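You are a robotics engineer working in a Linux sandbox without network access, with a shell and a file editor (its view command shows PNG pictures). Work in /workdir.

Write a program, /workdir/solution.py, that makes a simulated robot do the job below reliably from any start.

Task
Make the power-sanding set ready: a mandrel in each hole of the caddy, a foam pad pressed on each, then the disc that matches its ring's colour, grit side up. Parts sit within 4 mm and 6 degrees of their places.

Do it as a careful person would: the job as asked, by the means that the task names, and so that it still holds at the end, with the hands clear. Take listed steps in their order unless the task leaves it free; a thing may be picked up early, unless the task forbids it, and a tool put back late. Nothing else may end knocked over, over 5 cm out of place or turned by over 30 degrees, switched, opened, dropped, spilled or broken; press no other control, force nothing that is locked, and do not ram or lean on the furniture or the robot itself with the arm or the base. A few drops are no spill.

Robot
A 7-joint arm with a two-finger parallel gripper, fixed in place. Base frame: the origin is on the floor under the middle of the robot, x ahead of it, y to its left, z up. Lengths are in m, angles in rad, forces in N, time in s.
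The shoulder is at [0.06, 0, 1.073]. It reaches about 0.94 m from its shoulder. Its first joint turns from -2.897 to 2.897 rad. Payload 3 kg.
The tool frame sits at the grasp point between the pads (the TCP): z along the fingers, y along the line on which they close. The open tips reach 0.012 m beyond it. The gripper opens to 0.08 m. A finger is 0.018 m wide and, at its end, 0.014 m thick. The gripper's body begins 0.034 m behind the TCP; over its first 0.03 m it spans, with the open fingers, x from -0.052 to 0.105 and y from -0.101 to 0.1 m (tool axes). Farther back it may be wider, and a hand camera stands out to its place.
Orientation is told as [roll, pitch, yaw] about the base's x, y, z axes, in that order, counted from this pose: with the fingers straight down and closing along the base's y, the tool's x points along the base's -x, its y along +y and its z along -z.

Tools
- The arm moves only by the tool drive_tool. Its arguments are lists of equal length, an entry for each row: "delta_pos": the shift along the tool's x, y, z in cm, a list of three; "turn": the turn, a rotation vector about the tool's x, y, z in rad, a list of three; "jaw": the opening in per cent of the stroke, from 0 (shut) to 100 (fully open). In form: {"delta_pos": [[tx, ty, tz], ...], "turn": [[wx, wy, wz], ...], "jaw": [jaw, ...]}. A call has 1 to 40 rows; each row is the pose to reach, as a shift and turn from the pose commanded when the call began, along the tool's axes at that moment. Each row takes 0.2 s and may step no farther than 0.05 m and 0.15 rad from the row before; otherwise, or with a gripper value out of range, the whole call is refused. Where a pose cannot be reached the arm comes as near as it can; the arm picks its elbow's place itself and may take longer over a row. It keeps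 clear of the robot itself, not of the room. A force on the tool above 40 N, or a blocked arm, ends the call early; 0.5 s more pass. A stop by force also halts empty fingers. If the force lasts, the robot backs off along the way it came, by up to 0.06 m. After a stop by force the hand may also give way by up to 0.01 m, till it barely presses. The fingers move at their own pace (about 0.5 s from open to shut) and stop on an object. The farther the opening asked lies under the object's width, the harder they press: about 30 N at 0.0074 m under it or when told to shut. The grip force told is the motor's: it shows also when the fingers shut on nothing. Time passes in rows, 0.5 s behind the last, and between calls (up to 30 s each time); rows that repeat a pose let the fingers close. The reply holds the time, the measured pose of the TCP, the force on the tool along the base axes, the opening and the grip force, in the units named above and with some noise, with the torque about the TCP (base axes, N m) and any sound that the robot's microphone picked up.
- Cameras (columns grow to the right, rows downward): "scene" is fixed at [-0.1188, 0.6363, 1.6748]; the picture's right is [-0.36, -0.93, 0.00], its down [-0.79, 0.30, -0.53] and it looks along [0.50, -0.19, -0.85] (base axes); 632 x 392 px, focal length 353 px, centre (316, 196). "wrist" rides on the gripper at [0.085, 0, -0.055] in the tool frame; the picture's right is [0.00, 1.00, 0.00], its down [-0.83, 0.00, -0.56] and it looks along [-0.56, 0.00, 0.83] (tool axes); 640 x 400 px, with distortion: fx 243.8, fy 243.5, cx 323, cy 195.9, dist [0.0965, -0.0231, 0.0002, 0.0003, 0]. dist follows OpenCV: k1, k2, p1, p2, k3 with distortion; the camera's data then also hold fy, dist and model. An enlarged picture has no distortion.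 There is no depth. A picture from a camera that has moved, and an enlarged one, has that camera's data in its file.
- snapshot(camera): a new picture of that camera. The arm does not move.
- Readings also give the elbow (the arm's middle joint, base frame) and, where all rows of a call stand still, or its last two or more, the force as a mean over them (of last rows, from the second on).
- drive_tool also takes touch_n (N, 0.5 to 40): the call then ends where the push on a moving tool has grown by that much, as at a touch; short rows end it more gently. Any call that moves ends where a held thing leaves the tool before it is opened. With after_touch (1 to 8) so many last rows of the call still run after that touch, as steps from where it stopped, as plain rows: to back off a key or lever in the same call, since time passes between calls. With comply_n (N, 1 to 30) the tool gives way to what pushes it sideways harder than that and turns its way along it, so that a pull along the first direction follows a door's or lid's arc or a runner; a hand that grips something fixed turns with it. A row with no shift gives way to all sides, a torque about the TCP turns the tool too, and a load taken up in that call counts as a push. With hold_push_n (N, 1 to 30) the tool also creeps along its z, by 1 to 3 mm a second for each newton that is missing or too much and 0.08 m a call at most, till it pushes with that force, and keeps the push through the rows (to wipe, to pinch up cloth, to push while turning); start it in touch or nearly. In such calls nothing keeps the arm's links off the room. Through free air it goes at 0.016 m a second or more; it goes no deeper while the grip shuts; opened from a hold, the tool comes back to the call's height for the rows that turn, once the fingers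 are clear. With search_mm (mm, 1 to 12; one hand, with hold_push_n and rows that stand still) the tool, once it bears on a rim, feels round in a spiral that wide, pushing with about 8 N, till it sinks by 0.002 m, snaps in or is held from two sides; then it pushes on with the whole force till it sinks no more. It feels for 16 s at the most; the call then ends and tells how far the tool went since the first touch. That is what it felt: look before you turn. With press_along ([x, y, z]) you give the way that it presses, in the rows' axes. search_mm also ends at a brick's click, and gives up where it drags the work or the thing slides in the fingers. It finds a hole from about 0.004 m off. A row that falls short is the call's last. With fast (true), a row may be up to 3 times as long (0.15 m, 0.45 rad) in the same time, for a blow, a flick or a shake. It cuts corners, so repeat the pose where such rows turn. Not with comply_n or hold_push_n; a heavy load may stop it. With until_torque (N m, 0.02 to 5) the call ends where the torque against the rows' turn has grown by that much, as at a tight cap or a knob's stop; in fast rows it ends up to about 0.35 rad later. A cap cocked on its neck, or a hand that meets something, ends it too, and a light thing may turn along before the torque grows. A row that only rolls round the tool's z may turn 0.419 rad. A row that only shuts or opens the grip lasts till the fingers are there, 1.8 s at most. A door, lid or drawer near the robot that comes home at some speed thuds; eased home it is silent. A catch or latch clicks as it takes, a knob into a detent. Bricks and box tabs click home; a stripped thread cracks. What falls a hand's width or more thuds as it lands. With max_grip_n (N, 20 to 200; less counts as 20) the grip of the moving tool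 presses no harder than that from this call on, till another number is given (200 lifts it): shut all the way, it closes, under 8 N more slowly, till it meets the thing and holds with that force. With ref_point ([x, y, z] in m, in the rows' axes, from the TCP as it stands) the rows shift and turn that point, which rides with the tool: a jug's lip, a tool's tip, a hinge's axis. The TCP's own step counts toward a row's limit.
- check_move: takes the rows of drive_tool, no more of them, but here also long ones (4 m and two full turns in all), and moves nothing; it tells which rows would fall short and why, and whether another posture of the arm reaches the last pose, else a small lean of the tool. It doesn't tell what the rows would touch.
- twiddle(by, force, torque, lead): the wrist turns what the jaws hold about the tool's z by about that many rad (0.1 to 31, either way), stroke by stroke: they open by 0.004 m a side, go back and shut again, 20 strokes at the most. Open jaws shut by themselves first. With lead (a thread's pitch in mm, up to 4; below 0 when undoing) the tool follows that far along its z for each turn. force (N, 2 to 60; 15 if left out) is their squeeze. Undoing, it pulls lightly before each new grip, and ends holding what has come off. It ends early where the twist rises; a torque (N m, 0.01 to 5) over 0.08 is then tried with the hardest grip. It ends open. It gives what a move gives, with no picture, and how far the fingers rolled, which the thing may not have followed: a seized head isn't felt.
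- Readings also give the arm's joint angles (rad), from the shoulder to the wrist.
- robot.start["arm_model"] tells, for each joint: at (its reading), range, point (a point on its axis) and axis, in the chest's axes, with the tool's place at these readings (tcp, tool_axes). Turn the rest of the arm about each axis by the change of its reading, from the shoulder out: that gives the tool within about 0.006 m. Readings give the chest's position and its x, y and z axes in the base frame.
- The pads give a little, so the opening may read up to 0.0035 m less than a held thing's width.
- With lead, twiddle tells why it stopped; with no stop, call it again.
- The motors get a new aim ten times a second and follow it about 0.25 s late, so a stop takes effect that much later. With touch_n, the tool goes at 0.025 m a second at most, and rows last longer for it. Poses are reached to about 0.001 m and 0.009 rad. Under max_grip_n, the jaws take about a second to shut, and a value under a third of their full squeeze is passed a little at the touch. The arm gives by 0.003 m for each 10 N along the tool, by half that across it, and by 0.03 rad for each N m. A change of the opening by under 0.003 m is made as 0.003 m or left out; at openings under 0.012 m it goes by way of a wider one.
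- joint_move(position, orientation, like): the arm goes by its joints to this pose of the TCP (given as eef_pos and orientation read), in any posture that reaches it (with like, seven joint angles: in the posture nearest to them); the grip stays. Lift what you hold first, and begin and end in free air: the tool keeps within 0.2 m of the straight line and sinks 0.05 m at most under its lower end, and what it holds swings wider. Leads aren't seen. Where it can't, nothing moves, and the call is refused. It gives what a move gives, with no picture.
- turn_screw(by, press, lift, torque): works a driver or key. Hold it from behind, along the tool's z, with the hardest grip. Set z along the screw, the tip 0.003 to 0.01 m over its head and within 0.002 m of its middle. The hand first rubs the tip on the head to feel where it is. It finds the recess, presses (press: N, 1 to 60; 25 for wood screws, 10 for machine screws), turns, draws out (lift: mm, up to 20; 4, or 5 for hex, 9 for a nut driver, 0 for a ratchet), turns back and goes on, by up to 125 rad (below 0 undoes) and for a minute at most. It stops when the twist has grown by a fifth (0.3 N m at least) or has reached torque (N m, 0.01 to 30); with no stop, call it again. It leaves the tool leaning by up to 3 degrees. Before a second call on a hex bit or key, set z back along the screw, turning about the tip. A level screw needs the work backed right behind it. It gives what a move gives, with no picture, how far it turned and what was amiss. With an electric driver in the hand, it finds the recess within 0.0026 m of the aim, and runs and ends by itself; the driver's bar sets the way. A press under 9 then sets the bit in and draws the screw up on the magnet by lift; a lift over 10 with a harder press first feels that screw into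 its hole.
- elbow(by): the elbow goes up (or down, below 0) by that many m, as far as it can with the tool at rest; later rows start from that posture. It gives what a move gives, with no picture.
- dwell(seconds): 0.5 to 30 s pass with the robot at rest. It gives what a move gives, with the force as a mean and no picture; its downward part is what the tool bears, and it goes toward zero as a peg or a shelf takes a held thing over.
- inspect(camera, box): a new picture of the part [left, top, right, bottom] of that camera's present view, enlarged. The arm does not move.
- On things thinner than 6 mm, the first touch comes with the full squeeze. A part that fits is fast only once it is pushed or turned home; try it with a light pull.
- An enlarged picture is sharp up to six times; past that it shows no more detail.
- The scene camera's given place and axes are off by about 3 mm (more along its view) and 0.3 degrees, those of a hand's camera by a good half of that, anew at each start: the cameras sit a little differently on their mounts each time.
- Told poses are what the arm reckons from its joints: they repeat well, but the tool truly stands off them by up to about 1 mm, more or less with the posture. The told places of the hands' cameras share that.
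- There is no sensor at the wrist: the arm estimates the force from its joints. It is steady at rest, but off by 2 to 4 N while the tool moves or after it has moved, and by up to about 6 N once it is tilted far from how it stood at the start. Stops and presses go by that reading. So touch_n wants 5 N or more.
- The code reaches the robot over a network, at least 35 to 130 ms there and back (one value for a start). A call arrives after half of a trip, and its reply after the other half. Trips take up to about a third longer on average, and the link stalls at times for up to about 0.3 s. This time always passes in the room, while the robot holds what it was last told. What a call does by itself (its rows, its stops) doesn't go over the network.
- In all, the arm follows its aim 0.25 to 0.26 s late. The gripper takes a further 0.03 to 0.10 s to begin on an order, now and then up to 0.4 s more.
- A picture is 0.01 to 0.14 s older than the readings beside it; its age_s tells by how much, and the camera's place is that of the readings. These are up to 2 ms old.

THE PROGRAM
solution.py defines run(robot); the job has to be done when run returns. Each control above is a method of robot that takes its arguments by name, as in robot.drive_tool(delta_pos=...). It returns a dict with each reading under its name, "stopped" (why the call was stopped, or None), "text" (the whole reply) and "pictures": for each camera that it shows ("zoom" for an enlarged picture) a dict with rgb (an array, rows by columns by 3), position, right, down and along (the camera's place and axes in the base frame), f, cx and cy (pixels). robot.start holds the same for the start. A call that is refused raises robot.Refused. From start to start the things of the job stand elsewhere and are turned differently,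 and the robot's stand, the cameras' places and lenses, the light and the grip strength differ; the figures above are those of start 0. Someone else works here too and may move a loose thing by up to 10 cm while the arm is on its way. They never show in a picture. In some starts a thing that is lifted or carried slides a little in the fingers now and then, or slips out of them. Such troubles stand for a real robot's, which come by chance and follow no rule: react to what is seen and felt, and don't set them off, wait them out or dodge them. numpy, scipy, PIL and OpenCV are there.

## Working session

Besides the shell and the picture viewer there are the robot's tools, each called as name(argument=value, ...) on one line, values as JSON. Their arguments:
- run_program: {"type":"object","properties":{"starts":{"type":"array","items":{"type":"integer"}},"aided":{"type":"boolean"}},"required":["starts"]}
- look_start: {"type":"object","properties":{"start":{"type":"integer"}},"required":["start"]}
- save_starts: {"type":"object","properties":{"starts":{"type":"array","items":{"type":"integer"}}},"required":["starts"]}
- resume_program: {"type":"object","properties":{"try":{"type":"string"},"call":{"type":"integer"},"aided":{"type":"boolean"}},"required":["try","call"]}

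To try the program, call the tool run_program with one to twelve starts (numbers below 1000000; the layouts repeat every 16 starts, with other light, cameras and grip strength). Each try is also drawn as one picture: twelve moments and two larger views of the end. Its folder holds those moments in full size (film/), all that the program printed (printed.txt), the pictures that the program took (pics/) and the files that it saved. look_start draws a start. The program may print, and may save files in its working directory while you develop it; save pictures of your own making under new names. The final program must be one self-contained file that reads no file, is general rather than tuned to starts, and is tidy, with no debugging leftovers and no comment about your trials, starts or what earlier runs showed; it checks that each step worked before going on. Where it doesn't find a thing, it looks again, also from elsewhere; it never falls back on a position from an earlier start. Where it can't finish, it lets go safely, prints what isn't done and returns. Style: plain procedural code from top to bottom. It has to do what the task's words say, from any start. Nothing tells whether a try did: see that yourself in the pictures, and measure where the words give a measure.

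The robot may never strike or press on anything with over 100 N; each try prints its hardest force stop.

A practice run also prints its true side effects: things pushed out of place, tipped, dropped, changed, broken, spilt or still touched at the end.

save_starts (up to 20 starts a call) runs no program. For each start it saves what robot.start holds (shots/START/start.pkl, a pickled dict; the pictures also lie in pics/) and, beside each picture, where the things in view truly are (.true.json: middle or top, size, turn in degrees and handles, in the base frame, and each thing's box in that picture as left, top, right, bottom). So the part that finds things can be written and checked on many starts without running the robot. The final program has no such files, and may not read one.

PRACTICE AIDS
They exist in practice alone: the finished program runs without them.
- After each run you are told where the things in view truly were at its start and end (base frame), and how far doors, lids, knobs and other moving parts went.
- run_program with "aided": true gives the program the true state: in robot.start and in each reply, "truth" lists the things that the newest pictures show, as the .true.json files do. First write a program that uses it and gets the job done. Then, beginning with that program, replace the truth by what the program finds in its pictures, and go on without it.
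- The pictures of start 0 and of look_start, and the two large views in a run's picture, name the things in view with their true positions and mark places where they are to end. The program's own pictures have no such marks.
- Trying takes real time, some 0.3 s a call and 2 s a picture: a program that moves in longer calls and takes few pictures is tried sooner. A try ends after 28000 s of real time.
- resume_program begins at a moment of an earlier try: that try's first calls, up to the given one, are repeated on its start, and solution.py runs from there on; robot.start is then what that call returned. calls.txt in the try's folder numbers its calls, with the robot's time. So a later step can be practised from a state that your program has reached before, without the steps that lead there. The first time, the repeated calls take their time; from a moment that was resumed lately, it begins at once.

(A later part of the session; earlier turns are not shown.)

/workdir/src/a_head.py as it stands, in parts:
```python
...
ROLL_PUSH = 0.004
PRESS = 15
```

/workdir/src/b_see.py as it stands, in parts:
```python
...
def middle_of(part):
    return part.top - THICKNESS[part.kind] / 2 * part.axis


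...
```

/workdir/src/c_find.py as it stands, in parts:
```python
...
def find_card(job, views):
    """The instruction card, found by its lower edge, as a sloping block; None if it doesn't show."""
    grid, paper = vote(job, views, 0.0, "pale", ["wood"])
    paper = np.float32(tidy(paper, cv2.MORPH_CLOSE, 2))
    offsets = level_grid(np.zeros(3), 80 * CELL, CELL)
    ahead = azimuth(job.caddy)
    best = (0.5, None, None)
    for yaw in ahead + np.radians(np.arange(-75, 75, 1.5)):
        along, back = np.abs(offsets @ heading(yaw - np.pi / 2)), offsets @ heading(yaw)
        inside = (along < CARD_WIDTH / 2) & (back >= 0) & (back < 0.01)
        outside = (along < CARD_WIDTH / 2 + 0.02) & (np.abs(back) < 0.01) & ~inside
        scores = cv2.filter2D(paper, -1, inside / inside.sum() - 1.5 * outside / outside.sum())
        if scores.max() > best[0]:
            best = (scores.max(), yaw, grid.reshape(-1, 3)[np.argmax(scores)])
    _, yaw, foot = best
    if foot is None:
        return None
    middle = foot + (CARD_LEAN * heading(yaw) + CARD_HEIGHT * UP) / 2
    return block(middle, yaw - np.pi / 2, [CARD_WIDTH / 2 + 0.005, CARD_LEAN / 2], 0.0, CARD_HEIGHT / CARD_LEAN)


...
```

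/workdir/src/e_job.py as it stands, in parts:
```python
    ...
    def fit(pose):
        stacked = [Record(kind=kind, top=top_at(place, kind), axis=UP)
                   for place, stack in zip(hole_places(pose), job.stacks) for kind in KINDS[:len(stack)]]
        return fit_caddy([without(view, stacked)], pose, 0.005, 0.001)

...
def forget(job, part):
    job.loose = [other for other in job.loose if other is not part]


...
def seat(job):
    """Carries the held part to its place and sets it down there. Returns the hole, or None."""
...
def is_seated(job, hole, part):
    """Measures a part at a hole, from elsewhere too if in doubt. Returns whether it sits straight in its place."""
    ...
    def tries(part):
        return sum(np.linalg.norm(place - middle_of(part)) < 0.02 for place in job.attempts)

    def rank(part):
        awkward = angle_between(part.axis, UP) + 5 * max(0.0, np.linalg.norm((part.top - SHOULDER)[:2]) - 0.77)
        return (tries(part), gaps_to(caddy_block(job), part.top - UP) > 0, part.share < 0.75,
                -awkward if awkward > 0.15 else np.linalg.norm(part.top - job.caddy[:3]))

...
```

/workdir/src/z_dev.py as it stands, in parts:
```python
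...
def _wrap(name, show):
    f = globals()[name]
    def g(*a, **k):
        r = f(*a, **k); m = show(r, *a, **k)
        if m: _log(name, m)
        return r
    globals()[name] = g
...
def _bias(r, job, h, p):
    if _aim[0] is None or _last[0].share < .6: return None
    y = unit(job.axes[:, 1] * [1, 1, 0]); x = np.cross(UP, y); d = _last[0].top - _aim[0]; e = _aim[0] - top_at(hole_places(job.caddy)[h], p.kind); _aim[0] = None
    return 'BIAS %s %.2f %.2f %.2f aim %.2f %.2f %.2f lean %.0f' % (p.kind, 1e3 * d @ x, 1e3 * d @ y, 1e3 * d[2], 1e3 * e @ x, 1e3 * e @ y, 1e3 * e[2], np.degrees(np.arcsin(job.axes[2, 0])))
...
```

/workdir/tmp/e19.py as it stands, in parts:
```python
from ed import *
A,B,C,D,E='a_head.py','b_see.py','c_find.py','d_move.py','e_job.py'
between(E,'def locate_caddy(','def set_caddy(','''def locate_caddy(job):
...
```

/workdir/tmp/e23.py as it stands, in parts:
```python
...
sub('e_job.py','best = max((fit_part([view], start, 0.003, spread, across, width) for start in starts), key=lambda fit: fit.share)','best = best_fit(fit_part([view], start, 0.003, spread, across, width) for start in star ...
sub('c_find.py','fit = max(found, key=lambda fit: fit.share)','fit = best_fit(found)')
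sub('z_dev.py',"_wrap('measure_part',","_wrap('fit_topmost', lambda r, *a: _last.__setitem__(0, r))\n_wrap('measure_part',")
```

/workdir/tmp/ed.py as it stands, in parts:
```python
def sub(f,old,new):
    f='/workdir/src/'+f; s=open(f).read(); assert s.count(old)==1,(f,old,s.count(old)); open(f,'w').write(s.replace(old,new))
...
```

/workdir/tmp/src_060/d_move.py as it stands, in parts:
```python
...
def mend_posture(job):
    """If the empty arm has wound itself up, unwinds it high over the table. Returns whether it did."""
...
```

```bash
cd /workdir && sed -n 351,700p src/e_job.py
```

```text
    for shift in filter(is_free, sorted(level_grid(np.zeros(3), 0.045, 0.005).reshape(-1, 3), key=np.linalg.norm)):
        way = [(job.position + 0.002 * UP + share * shift, job.axes) for share in np.linspace(0, 1, 9)]
        if clearances(stacks, job.reading["gripper_width"], way).min() > -0.002:
            drive(job, way)
            return


def pick_up(job, part, views):
    """Takes a loose part and lifts it. Returns whether the fingers closed on it."""
    grip = reach_for(job, part, views)
    if grip is None:
        return False
    set_jaw(job, grip.jaw)
    stay(job)
    if not is_holding(job):
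        let_go(job)
        return False
    forget(job, part)
    job.held = Record(kind=part.kind, colour=part.colour, top=grip.top, axis=grip.axis)
    draw_out(job)
    move(job, job.position + 0.02 * UP, step=0.01)
    return True


def let_go(job):
    job.held = None
    set_jaw(job, *np.arange(RELEASE, job.jaw + 0.003, -0.004)[::-1], RELEASE)
    move(job, job.position + 0.05 * UP, step=0.025)
    job.jaw = OPEN


def free_spots(job):
    """Places on the bare table, within easy reach, that have room all round, each with its cost, the cheapest first."""
    points = level_grid(np.array([*job.caddy[:2], job.table]), 0.7, 0.01).reshape(-1, 3)
    points = points[np.abs(np.linalg.norm((points - SHOULDER)[:, :2], axis=1) - 0.61) < 0.19]
    room = np.min([gaps_to(thing, points - UP) for thing in [*obstacles(job)[1:], *job.walls]]
                  + [inside_table(job, points) - 0.015], axis=0)
    costs = np.exp((0.035 - room) / 0.012) + 0.6 * np.linalg.norm(points - job.position, axis=1)
    spots = []
    for index in sorted(np.flatnonzero(room > 0.03), key=lambda index: costs[index]):
        if len(spots) < 40 and all(np.linalg.norm(points[index] - other) > 0.035 for other, _ in spots):
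            spots.append((points[index], costs[index]))
    return spots


def rolling_way(job, position, axis):
    """The hand's places as it rolls a held part, which has this axis, over its rim on the table."""
    end = position - 0.04 * unit(axis * [1, 1, 0])
    end[2] = min(end[2], job.table + 0.024)
    return np.linspace(position, end, 13)[1:] - ROLL_PUSH * UP


def regrip_cost(job, spot, axis):
    """How awkward a mandrel is to take again, once it has fallen over on a spot in the direction of its axis."""
    lying = turn(LYING["mandrel"] * unit(np.cross(UP, axis) + 1e-9)) @ UP
    poses = [best_pose(job, grip_for("mandrel", lean, "deep"), spot + 0.025 * UP, lying, OPEN, obstacles(job))
             for lean in (-0.6, 0.6)]
    return min([3.0] + [pose.cost for pose in poses if pose])


def plan_setting_down(job):
    """An easy pose in which the held part touches a free spot, turned as nearly as can be to the way it will lie; or None."""
    kind, points, options = job.held.kind, part_points(job.held), []
    for lean in np.radians(np.arange(-64, 45, 4)):
        grip = leaning(points.mean(0), lean)
        floor = (np.vstack([points, fingertips(job)]) @ grip.axis).min()
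        grip.top += (floor - grip.top @ grip.axis) * grip.axis
        tilt = angle_between(grip.axis, job.held.axis)
        grip.overturned = tilt > TIPPING[kind]
        if (hand_points(RELEASE) @ grip.axis).min() > floor - 0.002:
            options.append((grip, 2.5 * abs(tilt - LYING[kind]) + 1.5 * grip.overturned))
    best = None
    for (grip, misfit), (spot, toll) in sorted(product(options, free_spots(job)), key=lambda pair: pair[0][1] + pair[1][1]):
        if best and best.cost < misfit + toll + 0.5:
            break
        for prefer in (1.6, -1.2):
            pose = best_pose(job, grip, spot + 0.001 * UP, UP, RELEASE, obstacles(job), prefer)
            if pose is None:
                continue
            axis = pose.axes @ job.held.axis
            way = [(place, pose.axes) for place in rolling_way(job, pose.position, axis)]
            if grip.overturned and clearances(obstacles(job), RELEASE, way).min() < 0.002:
                continue
            pose.cost += misfit + toll + (regrip_cost(job, spot, axis) if kind == "mandrel" else 0)
            if best is None or pose.cost < best.cost:
                best = pose
    return best


def set_aside(job):
    """Sets the held part down on a free spot and lets go.

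    If it would fall on its back, its rim is first drawn along the table, so that it rolls over in the fingers.
    """
    for _ in range(4):
        pose = is_holding(job) and plan_setting_down(job)
        if not pose or travel(job, pose.position + 0.02 * UP, pose.axes, pose):
            break
    part = in_hand(job)[0]
    rest = job.position + (job.table - min(part_points(part)[:, 2].min(), job.position[2] - 0.008)) * UP
    if is_holding(job):
        move(job, rest, step=0.01, touch_n=14)
    if is_holding(job) and job.position[2] < rest[2] + 0.002 and angle_between(part.axis, UP) > TIPPING[part.kind]:
        drive(job, [(place, job.axes) for place in rolling_way(job, rest, part.axis)])
    let_go(job)


# ---------------------------------------------------------------- seating

def measure_seat(job, hole):
    """Where the held part's top belongs at a hole, by a close look at the ring or the topmost part; or None."""
    stack, place = job.stacks[hole], hole_places(job.caddy)[hole]
    view = look(job, stack[-1].top if stack else place, 0.05)
    view = without(view, in_hand(job))
    if stack:
        fit = fit_part([view], Record(kind=stack[-1].kind, top=stack[-1].top, axis=UP), 0.003, (0.004, 0.004, 0.0015, 0.02, 0.02))
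        place, share = fit.top - (stack[-1].top - stack[0].top) * [0.5, 0.5, 0], fit.share
    else:
        place, share = fit_edges([view], lambda values, _: ring_edges([values]), place,
                                 [0.005, 0.005, 0.0015], np.geomspace(0.005, 0.0005, 7))
    return place + RISE[KINDS[len(stack)]] * UP if share > 0.5 else None


def lower_mandrel(job, position, axes):
    """Puts the held mandrel's shank into the hole under it, feeling for the hole if it bears on the rim.

    Returns whether the shank is in.
    """
    entry = position + (SHANK - 0.005) * UP
    free = stay(job, 2)
    move(job, entry, axes, 0.004)
    if stay(job, 2)[2] - free[2] > 4.5 or job.position[2] > entry[2] + 0.0012:
        move(job, job.position + 0.002 * UP)
        stay(job, 4, hold_push_n=8, search_mm=5, press_along=(-UP @ job.axes).tolist())
    if job.position[2] < entry[2] + 0.002:
        move(job, np.array([*job.position[:2], position[2] - 0.001]), step=0.005, touch_n=10)
    return job.position[2] < entry[2] - 0.005


def lower_flat(job, position, axes, top):
    """Sets a pad or a disc down, but keeps the fingertips off the face that it is to rest on."""
    tips = fingertips(job) @ axes.T + position - top
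    room = tips[np.linalg.norm(tips[:, :2], axis=1) < 0.027, 2].min(initial=1.0) + RISE[job.held.kind]
    move(job, position + max(-0.001, 0.0005 - room) * UP, axes, 0.002, touch_n=6)


def seat(job):
    """Carries the held part to its place and sets it down there. Returns the hole, or None."""
    lift = (SHANK if job.held.kind == "mandrel" else 0.0) * UP
    for _ in range(4):
        pose = measure_held(job) and plan_placing(job, job.held, job.held)
        if not pose:
            return None
        aside = 0.04 * unit(np.cross(pose.axes[:, 1], UP))
        if not travel(job, pose.position + lift + 0.025 * UP + aside, pose.axes, pose):
            continue
        planned = seat_of(job, pose.hole)
        follow_caddy(job, look(job))
        if np.linalg.norm(seat_of(job, pose.hole) - planned) > 0.015:
            continue
        top = measure_seat(job, pose.hole)
        if top is None:
            job.misses[pose.hole] += 1
            look_from(job, job.caddy[:3], 0.3)
            follow_caddy(job, look(job))
            continue
        for height in (0.014, 0.007):
            if not measure_held(job):
                return None
            position, axes = aligned(job, job.held, top, UP)
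            move(job, position + lift + height * UP, axes, 0.025)
        if job.held.kind != "mandrel":
            lower_flat(job, position, axes, top)
            return pose.hole
        move(job, position + lift + 0.003 * UP, axes)
        if lower_mandrel(job, position, axes):
            return pose.hole
        move(job, np.array([*job.position[:2], position[2] + SHANK + 0.02]), step=0.01)
    return None


def fit_topmost(view, kind, top):
    """Fits the topmost part of a stack: twice, for the rims below it may draw the first fit toward the camera."""
    spread = (0.004, 0.004, 0.003, 0.05, 0.05)
    first = fit_part([view], Record(kind=kind, top=top, axis=UP), 0.004, spread)
    farther = at_height(view, first.top, top[2]) + 0.001 * unit((top - view.eye) * [1, 1, 0])
    return best_fit([first, fit_part([view], Record(kind=kind, top=farther, axis=UP), 0.0012, spread)])


def is_seated(job, hole, part):
    """Measures a part at a hole, from elsewhere too if in doubt. Returns whether it sits straight in its place."""
    place = top_at(hole_places(job.caddy)[hole], part.kind)
    for prefer in (None, 0.0, 1.6):
        if prefer is not None:
            look_from(job, place, 0.16, 0.0, prefer)
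            follow_caddy(job, look(job))
            place = top_at(hole_places(job.caddy)[hole], part.kind)
        view = look(job, place)
        fit = fit_topmost(view, part.kind, place)
        if (fit.share > 0.6 and face_colour(view, fit) == part.colour and np.linalg.norm((fit.top - place)[:2]) < 0.003
                and abs(fit.top[2] - place[2]) < 0.003 and angle_between(fit.axis, UP) < np.radians(4.5)):
            part.top, part.axis = fit.top, fit.axis
            return True
    return False


def press(job, hole):
    """Presses the topmost part at a hole with the shut fingertips. Returns whether the full push was felt."""
    part = job.stacks[hole][-1]
    for lean in LEANS[:7]:
        grip = leaning([0, 0, FINGER_END], lean)
        pose = best_pose(job, grip, part.top - 0.001 * UP, UP, 0.0, obstacles(job, job.stacks[hole]))
        if pose and pose.cost < 1.5:
            break
    else:
        return False
    pose.position += FINGER_HALF * abs(np.sin(lean)) * UP
    job.jaw = 0.0
    if not travel(job, pose.position + 0.035 * UP, pose.axes, pose):
        return False
    move(job, pose.position + 0.007 * UP, pose.axes)
    free = stay(job, 3)
    move(job, pose.position, pose.axes, 0.004)
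    stay(job, 14, hold_push_n=PRESS + float(np.clip(free[2], -2, 5)), press_along=(-UP @ job.axes).tolist())
    push, sunk = stay(job, 3)[2] - free[2], pose.position[2] - job.position[2]
    move(job, job.position + 0.01 * UP, step=0.002)
    move(job, pose.position + 0.025 * UP, step=0.01)
    job.jaw = OPEN
    move(job, pose.position + 0.07 * UP, step=0.02)
    return push > 0.8 * PRESS and abs(sunk) < 0.004


def make_fast(job, hole, part):
    """Checks a part that lies at a hole and presses it on. Returns whether it is in its place and fast."""
    if not is_seated(job, hole, part):
        return False
    forget(job, part)
    job.stacks[hole].append(part)
    if part.kind == "mandrel" or (any(press(job, hole) for _ in range(3)) and is_seated(job, hole, part)):
        return True
    job.stacks[hole].pop()
    return False


def fit_one(job, part, kind):
    """Takes one loose part, if it proves to be of this kind, to its place, makes it fast and checks it."""
    job.attempts.append(middle_of(part))
    mend_posture(job)
    look_from(job, middle_of(part), 0.19)
    take_stock(job, look(job), part.top, 0.18)
    views = [look(job, middle_of(part), 0.055)]
    if not remeasure(job, part, views):
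        return
    if part.colour == "white" and not is_raised(job, part) and not shows_back(views[0], part):
        identify(job, part)
    for hole in holes_for(job, part):
        if np.linalg.norm(seat_of(job, hole) - part.top) < 0.005 and make_fast(job, hole, part):
            return
    if part.kind != kind or not holes_for(job, part) or not pick_up(job, part, views):
        return
    hole = seat(job)
    if hole is None and is_holding(job):
        set_aside(job)
    else:
        let_go(job)
    if hole is None or not make_fast(job, hole, part):
        look_round(job, job.position)


def next_part(job, kind):
    """The loose part to take next: one that lies on the caddy, then those that need room for a leaning hand.

    Doubtful finds and parts that were tried before come late; last come white faces, which may be a part's back.
    """
    def tries(part):
        return sum(np.linalg.norm(place - middle_of(part)) < 0.02 for place in job.attempts)

    def rank(part):
        awkward = angle_between(part.axis, UP) + 5 * max(0.0, np.linalg.norm((part.top - SHOULDER)[:2]) - 0.77)
        return (tries(part), gaps_to(caddy_block(job), part.top - UP) > 0, part.share < 0.75,
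                -awkward if awkward > 0.15 else np.linalg.norm(part.top - job.caddy[:3]))

    parts = [part for part in job.loose if part.kind == kind and holes_for(job, part) and tries(part) < 5]
    if not parts and kind != "mandrel":
        parts = [part for part in job.loose if part.colour == "white" and tries(part) < 2]
    return min(parts, key=rank, default=None)


def fit_all(job, kind):
    """Fits parts of one kind until no hole is ready for one, or until none can be found."""
    searches, job.lost = 0, []
    while any(len(stack) == KINDS.index(kind) for stack in job.stacks) and searches < 4 and len(job.attempts) < 80:
        part = next_part(job, kind)
        if part is not None:
            fit_one(job, part, kind)
            continue
        job.sought = kind
        if job.lost:
            look_round(job, job.lost.pop().top)
        else:
            if searches % 2:
                look_round(job, job.caddy[:3])
            else:
                survey(job)
            searches += 1
        job.sought = None


def check_stacks(job):
    """Looks at the top of every stack once more, and strikes off what is no longer in its place."""
    for hole, stack in enumerate(job.stacks):
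        if stack and look_from(job, stack[-1].top, 0.16) and not is_seated(job, hole, stack[-1]):
            stack.pop()


def run(robot):
    job = Record(robot=robot, jaw=OPEN, held=None, gain=1.0, mount=np.zeros(6), table=robot.start["eef_pos"][2] - 0.3,
                 caddy=None, card=None, tabletop=None, walls=[], trays=[], loose=[], stacks=[[] for _ in HOLES],
                 misses=[0 for _ in HOLES], out_of_reach=[], attempts=[], lost=[], surveys=0, sought=None)
    note(job, robot.start)
    job.camera = make_view(robot.start["pictures"]["wrist"])
    job.camera.eye, job.camera.axes = (job.camera.eye - job.position) @ job.axes, job.camera.axes @ job.axes
    if not any(study_table(job) for _ in range(3)):
        print("Not done: the caddy was not found.")
        return
    survey(job)
    for _ in range(2):
        for kind in KINDS:
            fit_all(job, kind)
        check_stacks(job)
        if all(len(stack) == len(KINDS) for stack in job.stacks):
            break
    travel(job, *high_pose(job, azimuth(job.caddy)))
    for colour, stack in zip(job.rings, job.stacks):
        if len(stack) < len(KINDS):
            print(f"Not done: the {colour} ring lacks its {', '.join(KINDS[len(stack):])}.")
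```

```bash
cd /workdir/tmp && cat ed.py && cat > e24.py <<'EOF'
from ed import *
sub("c_find.py", "np.arange(-75, 75, 1.5)", "np.arange(-40, 40, 1.5)")
sub("a_head.py", "PRESS = 15\n", """PRESS = 15

# How far off its place a part may look when it has been put down, and once it is fast.
SLACK, FAST_SLACK = {"mandrel": 0.0027, "pad": 0.0022, "disc": 0.0027}, 0.0034
""")
sub("e_job.py", "place, share = fit.top - (stack[-1].top - stack[0].top) * [0.5, 0.5, 0], fit.share",
    "place, share = fit.top + (stack[0].top - fit.top) * [0.5, 0.5, 0], fit.share")
sub("e_job.py", "def is_seated(job, hole, part):", "def is_seated(job, hole, part, slack=FAST_SLACK):")
sub("e_job.py", "np.linalg.norm((fit.top - place)[:2]) < 0.003\n", "np.linalg.norm((fit.top - place)[:2]) < slack\n")
sub("e_job.py", """    if not is_seated(job, hole, part):
        return False
    forget(job, part)""", """    if not is_seated(job, hole, part, SLACK[part.kind]):
        return False
    forget(job, part)""")
sub("e_job.py", """    job.attempts.append(middle_of(part))
    mend_posture(job)""", """    job.attempts.append(middle_of(part))
    job.in_vain = True
    mend_posture(job)""")
sub("e_job.py", """        return
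    hole = seat(job)
""", """        return
    job.in_vain = False
    hole = seat(job)
""")
sub("e_job.py", """    Doubtful finds and parts that were tried before come late; last come white faces, which may be a part's back.
""", """    Doubtful finds and parts that were tried before come late; last come white faces, which may be a part's back.
    After an attempt in vain, the surest find comes first.
""")
sub("e_job.py", """    def rank(part):
        awkward""", """    def rank(part):
        if job.in_vain:
            return tries(part), -part.share
        awkward""")
sub("e_job.py", "attempts=[], lost=[], surveys=0, sought=None)", "attempts=[], in_vain=False, lost=[], surveys=0, sought=None)")
EOF
python3 e24.py && cd .. && ./build.sh dev && cat src/z_dev.py && cat tmp/t61.py | head -40
```

```text
def sub(f,old,new):
    f='/workdir/src/'+f; s=open(f).read(); assert s.count(old)==1,(f,old,s.count(old)); open(f,'w').write(s.replace(old,new))
def between(f,start,end,new):
    f='/workdir/src/'+f; s=open(f).read(); a=s.index(start); b=s.index(end,a) if end else len(s); open(f,'w').write(s[:a]+new+s[b:])
1878 solution.py


# ---- development log (not part of the final program)
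import json as _json, time as _time, traceback as _tb
_DROP = {}; _rng = np.random.default_rng()
_T = []; _LOG = []; _J = [None]; _N = [0]
def _log(*a): _LOG.append('[%d] ' % _N[0] + ' '.join(str(x) for x in a))
def _f(v, k=1e3): return np.round(np.array(v) * k, 1).tolist()
def _tilt(a): return round(np.degrees(angle_between(a, UP)), 1)
_TR = {'mandrel': 'sanding mandrel', 'pad': 'foam pad', 'disc': 'abrasive disc'}
def _true(kind, top, axis):
    mid = top - axis * (0.0235 if kind == 'mandrel' else THICKNESS[kind] / 2)
    T = [t for t in _T if t['name'] == _TR[kind]]
    if not T: return ''
    t = min(T, key=lambda t: np.linalg.norm(mid - t['centre']))
    if np.linalg.norm(mid - t['centre']) > 0.03: return ''
    return 'ERR %s truetilt %s' % (_f(mid - t['centre']), t['tilt'])
class _Robot:
    def __init__(s, r): s._r = r; s.start = r.start; s.Refused = r.Refused
    def __getattr__(s, name):
        def call(**k):
            _N[0] += 1
            if name == 'drive_tool' and _DROP and _J[0].held and is_holding(_J[0]) and len(k) == 3:
                way = np.linalg.norm(np.diff([[0, 0, 0]] + k['delta_pos'], axis=0), axis=1) / 100
                hits = np.flatnonzero(_rng.random(len(way)) < _DROP.get(_J[0].held.kind, 0) * (way + 0.004) * (way > 0.001))
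                if len(hits):
                    n = hits[0]
                    k = dict(delta_pos=k['delta_pos'][:n + 1] + [k['delta_pos'][n]] * 3, turn=k['turn'][:n + 1] + [k['turn'][n]] * 3, jaw=k['jaw'][:n] + [68 if _J[0].held.kind != 'disc' else 70] * 4)
                    r = s._r.drive_tool(**k); r['stopped'] = 'INJECTED DROP of %s' % _J[0].held.colour
                    _log('  STOP', r['stopped'], r['eef_pos'], r.get('heard'))
                    return r
            try: r = getattr(s._r, name)(**k)
            except s.Refused as e:
                _log('  REFUSED FAILED', name, str(e)[:100]); raise
            if name == 'check_move':
                if 'would fall short' in r: _log('  check_move', len(k['jaw']), r['text'][17:40], r['text'][r['text'].index('('):][:110])
                return r
            if name == 'joint_move': _log('  JOINT_MOVE', r['joint angles'])
            if r.get('truth'): _T[:] = r['truth']
            extra = {q: r[q] for q in r if 'sound' in q or 'hear' in q}
            if r.get('stopped') or extra: _log('  STOP', name, (r['stopped'] or '')[:110], extra, r.get('eef_pos'), r.get('gripper_width'))
            return r
        return call
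def _wrap(name, show):
    f = globals()[name]
    def g(*a, **k):
        r = f(*a, **k); m = show(r, *a, **k)
        if m: _log(name, m)
        return r
    globals()[name] = g
_last = [None]
_fp = fit_part
_nf = [0]; _best = [0]
def fit_part(*a, **k):
    r = _fp(*a, **k); _last[0] = r; _nf[0] += 1; _best[0] = max(_best[0], r.share); return r
_wrap('note', lambda r, job, reply: _J.__setitem__(0, job))
_wrap('study_table', lambda r, job: 'FAILED' if not r else 'caddy %s %s card %s' % (_f(job.caddy), ''.join(c[0] for c in job.rings), bool(job.card)))
_wrap('plan_grasp', lambda r, job, p: '%s %s at %s tilt %s -> ' % (p.kind, p.colour, _f(p.top), _tilt(p.axis)) + ('None' if r is None else 'lean %.0f yaw %.0f gap %.1f stretch %.3f cost %.2f' % (np.degrees(np.arctan2(-r.grip.axis[0], -r.grip.axis[2])), np.degrees(coordinates(r.position, r.axes)[6] - azimuth(r.position)), r.gap * 1e3, stretch_of(r.position, r.axes), r.cost)))
_wrap('fit_topmost', lambda r, *a: _last.__setitem__(0, r))
_wrap('measure_part', lambda r, *a: _last.__setitem__(0, r))
_hsv = [None]
_wrap('median_colour', lambda r, *a: _hsv.__setitem__(0, np.round(r, 2).tolist()))
_wrap('remeasure', lambda r, job, p, v: '  %s %s %d views share %.2f at %s tilt %s %s' % (r, p.colour, len(v), _last[0].share, _f(p.top), _tilt(p.axis), _true(p.kind, p.top, p.axis)))
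_wrap('identify', lambda r, job, p: '%s %s at %s tilt %s %s' % (p.kind, p.colour, _f(p.top), _tilt(p.axis), _true(p.kind, p.top, p.axis)))
_wrap('grasp_holds', lambda r, *a: None if r else '  no')
_wrap('reach_for', lambda r, job, p, v: '  %s share %.2f q %s' % (r is not None, _last[0].share, _f(job.reading['joint angles'], 1)))
_wrap('measure_held', lambda r, job: '  %s%s share %.2f top %s axis %s w %.1f f %.0f %s' % (r, ' MULTI' if _nf[0] > 3 else '', _best[0], _f(job.held.top), _f(job.held.axis[:2], 57.3), job.reading['gripper_width'] * 1e3, job.reading['gripper_force'], _true(job.held.kind, job.position + job.axes @ job.held.top, job.axes @ job.held.axis)))
_wrap('measure_seat', lambda r, job, h: '  hole %d %s' % (h, None if r is None else _f(r - seat_of(job, h))))
_aim = [None]
_wrap('measure_seat', lambda r, job, h: _aim.__setitem__(0, r))
def _bias(r, job, h, p):
    if _aim[0] is None or _last[0].share < .6: return None
    y = unit(job.axes[:, 1] * [1, 1, 0]); x = np.cross(UP, y); d = _last[0].top - _aim[0]; e = _aim[0] - top_at(hole_places(job.caddy)[h], p.kind); _aim[0] = None
    return 'BIAS %s %.2f %.2f %.2f aim %.2f %.2f %.2f lean %.0f' % (p.kind, 1e3 * d @ x, 1e3 * d @ y, 1e3 * d[2], 1e3 * e @ x, 1e3 * e @ y, 1e3 * e[2], np.degrees(np.arcsin(job.axes[2, 0])))
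_wrap('is_seated', _bias)
_wrap('lower_mandrel', lambda r, job, p, a: '  %s off %s' % (r, _f(job.position - p)))
_wrap('lower_flat', lambda r, job, p, a, t: '  off %s' % _f(job.position - p))
_wrap('is_seated', lambda r, job, h, p: '  %s hole %d share %.2f off %s tilt %s %s' % (r, h, _last[0].share, _f(_last[0].top - top_at(hole_places(job.caddy)[h], p.kind)), _tilt(_last[0].axis), _true(p.kind, _last[0].top, _last[0].axis)))
_wrap('press', lambda r, job, h: '  %s' % r)
_wrap('travel', lambda r, job, p, a, g=None: None if r else 'FAILED to %s at %s q %s' % (_f(p), _f(job.position), _f(job.reading['joint angles'], 1)))
_wrap('survey', lambda r, job: 'loose %s stacks %s trays %d' % ([sum(p.kind == k for p in job.loose) for k in KINDS], [len(s) for s in job.stacks], len(job.trays)))
_wrap('look_round', lambda r, job, p: 'loose %s' % [sum(p.kind == k for p in job.loose) for k in KINDS])
_cs = [None]
_wrap('fit_caddy', lambda r, *a: _cs.__setitem__(0, r))
_wrap('follow_caddy', lambda r, job, v: '  %s share %.2f moved %.1f' % (r, _cs[0][1], 1e3 * np.linalg.norm(hole_places(_cs[0][0]) - hole_places(job.caddy), axis=1).max()) + (' NOW %s' % _f(job.caddy) if _cs[0][0] is job.caddy else ''))
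_wrap('set_aside', lambda r, job: 'at %s' % _f(job.position))
_wrap('seat', lambda r, job: None if r is not None else 'FAILED holding %s at %s' % (is_holding(job), _f(job.position)))
_wrap('mend_posture', lambda r, job: None)
_wrap('stay', lambda r, job, rows=3, **k: k and '  %s F %s z %.4f' % (list(k), _f(r, 1), job.position[2]))
import pickle as _pk, copy as _cp
_DUMP = []
_lk = look
def look(job, *a, **k):
    v = _lk(job, *a, **k); _nf[0] = 0; _best[0] = 0
    _DUMP.append(_cp.deepcopy(dict(call=_N[0], who=_tb.extract_stack()[-2].name, truth=list(_T), reading={q: job.reading[q] for q in ('gripper_width', 'gripper_force')},
                      job={q: x for q, x in vars(job).items() if q not in ('robot', 'reading', 'camera')})))
    return v
_run = run
def run(robot):
    t0 = _time.process_time()
    try:
        _run(_Robot(robot))
    except Exception:
        _log(_tb.format_exc()); print(_tb.format_exc()[-600:])
    finally:
        _log('stacks', [len(s) for s in _J[0].stacks])
        _log('end: clock', _J[0].reading['clock'], 'cpu %.0f' % (_time.process_time() - t0))
        if _T: _log('RESULT', _judge())
        open('log.txt', 'w').write('\n'.join(_LOG) + '\n')
        _pk.dump(_DUMP, open('dump.pkl', 'wb'))
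def _judge():
    out = []; job = _J[0]
    lists = [e['truth'] for e in _DUMP[::-1][:14]]
    c = [t for T in lists for t in T if t['name'] == 'mandrel caddy'][0]; y = np.radians(c['yaw'])
    worst = 0; tilt = 0
    for place in hole_places(np.array([*(np.array(c['centre']) + 0.008 * heading(y + np.pi / 2)), y])):
        row = ''
        for kind, z in zip(KINDS, (0.776, 0.805, 0.8135)):
            near = [t for T in lists for t in T if t['name'] == _TR[kind] and np.linalg.norm(np.array(t['centre'])[:2] - place[:2]) < 0.02]
            if not near: row += '?'; continue
            e = np.linalg.norm(np.array(near[0]['centre']) - [*place[:2], z]); worst = max(worst, e); tilt = max(tilt, near[0]['tilt'])
            row += str(min(9, int(round(e * 1e3))))
        out.append(row)
    return '%s worst %.1f mm %d deg' % (' '.join(out), worst * 1e3, tilt)
from lib import *
E=[e for e in dumps('062_start2014') if e['call']<60]
j=E[-1]['job']; print(j.card); print([t for e in E for t in e['truth'] if 'card' in t['name']][:1])
for p in j.loose:
    if p.kind=='disc': print(p.colour,p.top,'%.2f'%p.share,'%.0f'%np.degrees(angle_between(p.axis,UP)))
V=[view_of(e) for e in E if e['call'] in (6,9)]
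for e in E:
    if e['call'] in (6,9): jj=e['job']
grid,paper=vote(jj,V,0.0,'pale',['wood'])
top=np.uint8(from_above(V[1],grid)[0].clip(0,1)*255)
im=np.dstack([np.uint8(paper)*255]*3)
for q in card_corners(j.card): cv2.circle(im,tuple(np.int32((q-grid[0,0])[:2]/CELL)),3,(255,0,0),-1)
sheet([top,im],2,467)
```

```bash
cd /workdir/tmp && cat > e25.py <<'EOF'
from ed import *
sub("e_job.py", """    if not is_seated(job, hole, part, SLACK[part.kind]):
        return False
""", """    if not is_seated(job, hole, part, min(SLACK[part.kind] + 0.0002 * job.misses[hole], FAST_SLACK)):
        job.misses[hole] += 1
        return False
""")
sub("z_dev.py", "def _bias(r, job, h, p):", "def _bias(r, job, h, p, *a):")
sub("z_dev.py", "_wrap('is_seated', lambda r, job, h, p:", "_wrap('is_seated', lambda r, job, h, p, *a:")
EOF
python3 e25.py && cd .. && ./build.sh dev && cat tmp/sum.sh
```

```text
1879 solution.py
#!/bin/sh
# sum.sh RUN : one line of results and the notable events of each try
for d in $(ls -d /workdir/runs/$1* | sort -t t -k3 -n); do
 echo "== $(basename $d) $(grep -h 'RESULT\|end:\|^\[[0-9]*] stacks' $d/log.txt | cut -d' ' -f2- | tr '\n' ' ') multi $(grep -c MULTI $d/log.txt) search $(grep -c search_mm $d/log.txt) replans $(grep -c 'grasp_holds' $d/log.txt)"
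 grep -h "FAILED\|False\|JOINT\|heard\|set_aside\|None$\|NOW\|Error\|check_move\|STOP" $d/log.txt | grep -v "held thing left the tool; the commanded pose is now the measured one {} [^]]*\] 0.03\|changed by as much\|it sank and bears\|travel FAILED\|seat FAILED holding False\|measure_held   False" | sed "s/the commanded pose[^{]*//; s/drive_tool stopped in//; s/   */ /g" | cut -c1-${2:-150} | head -${3:-12}
done
```

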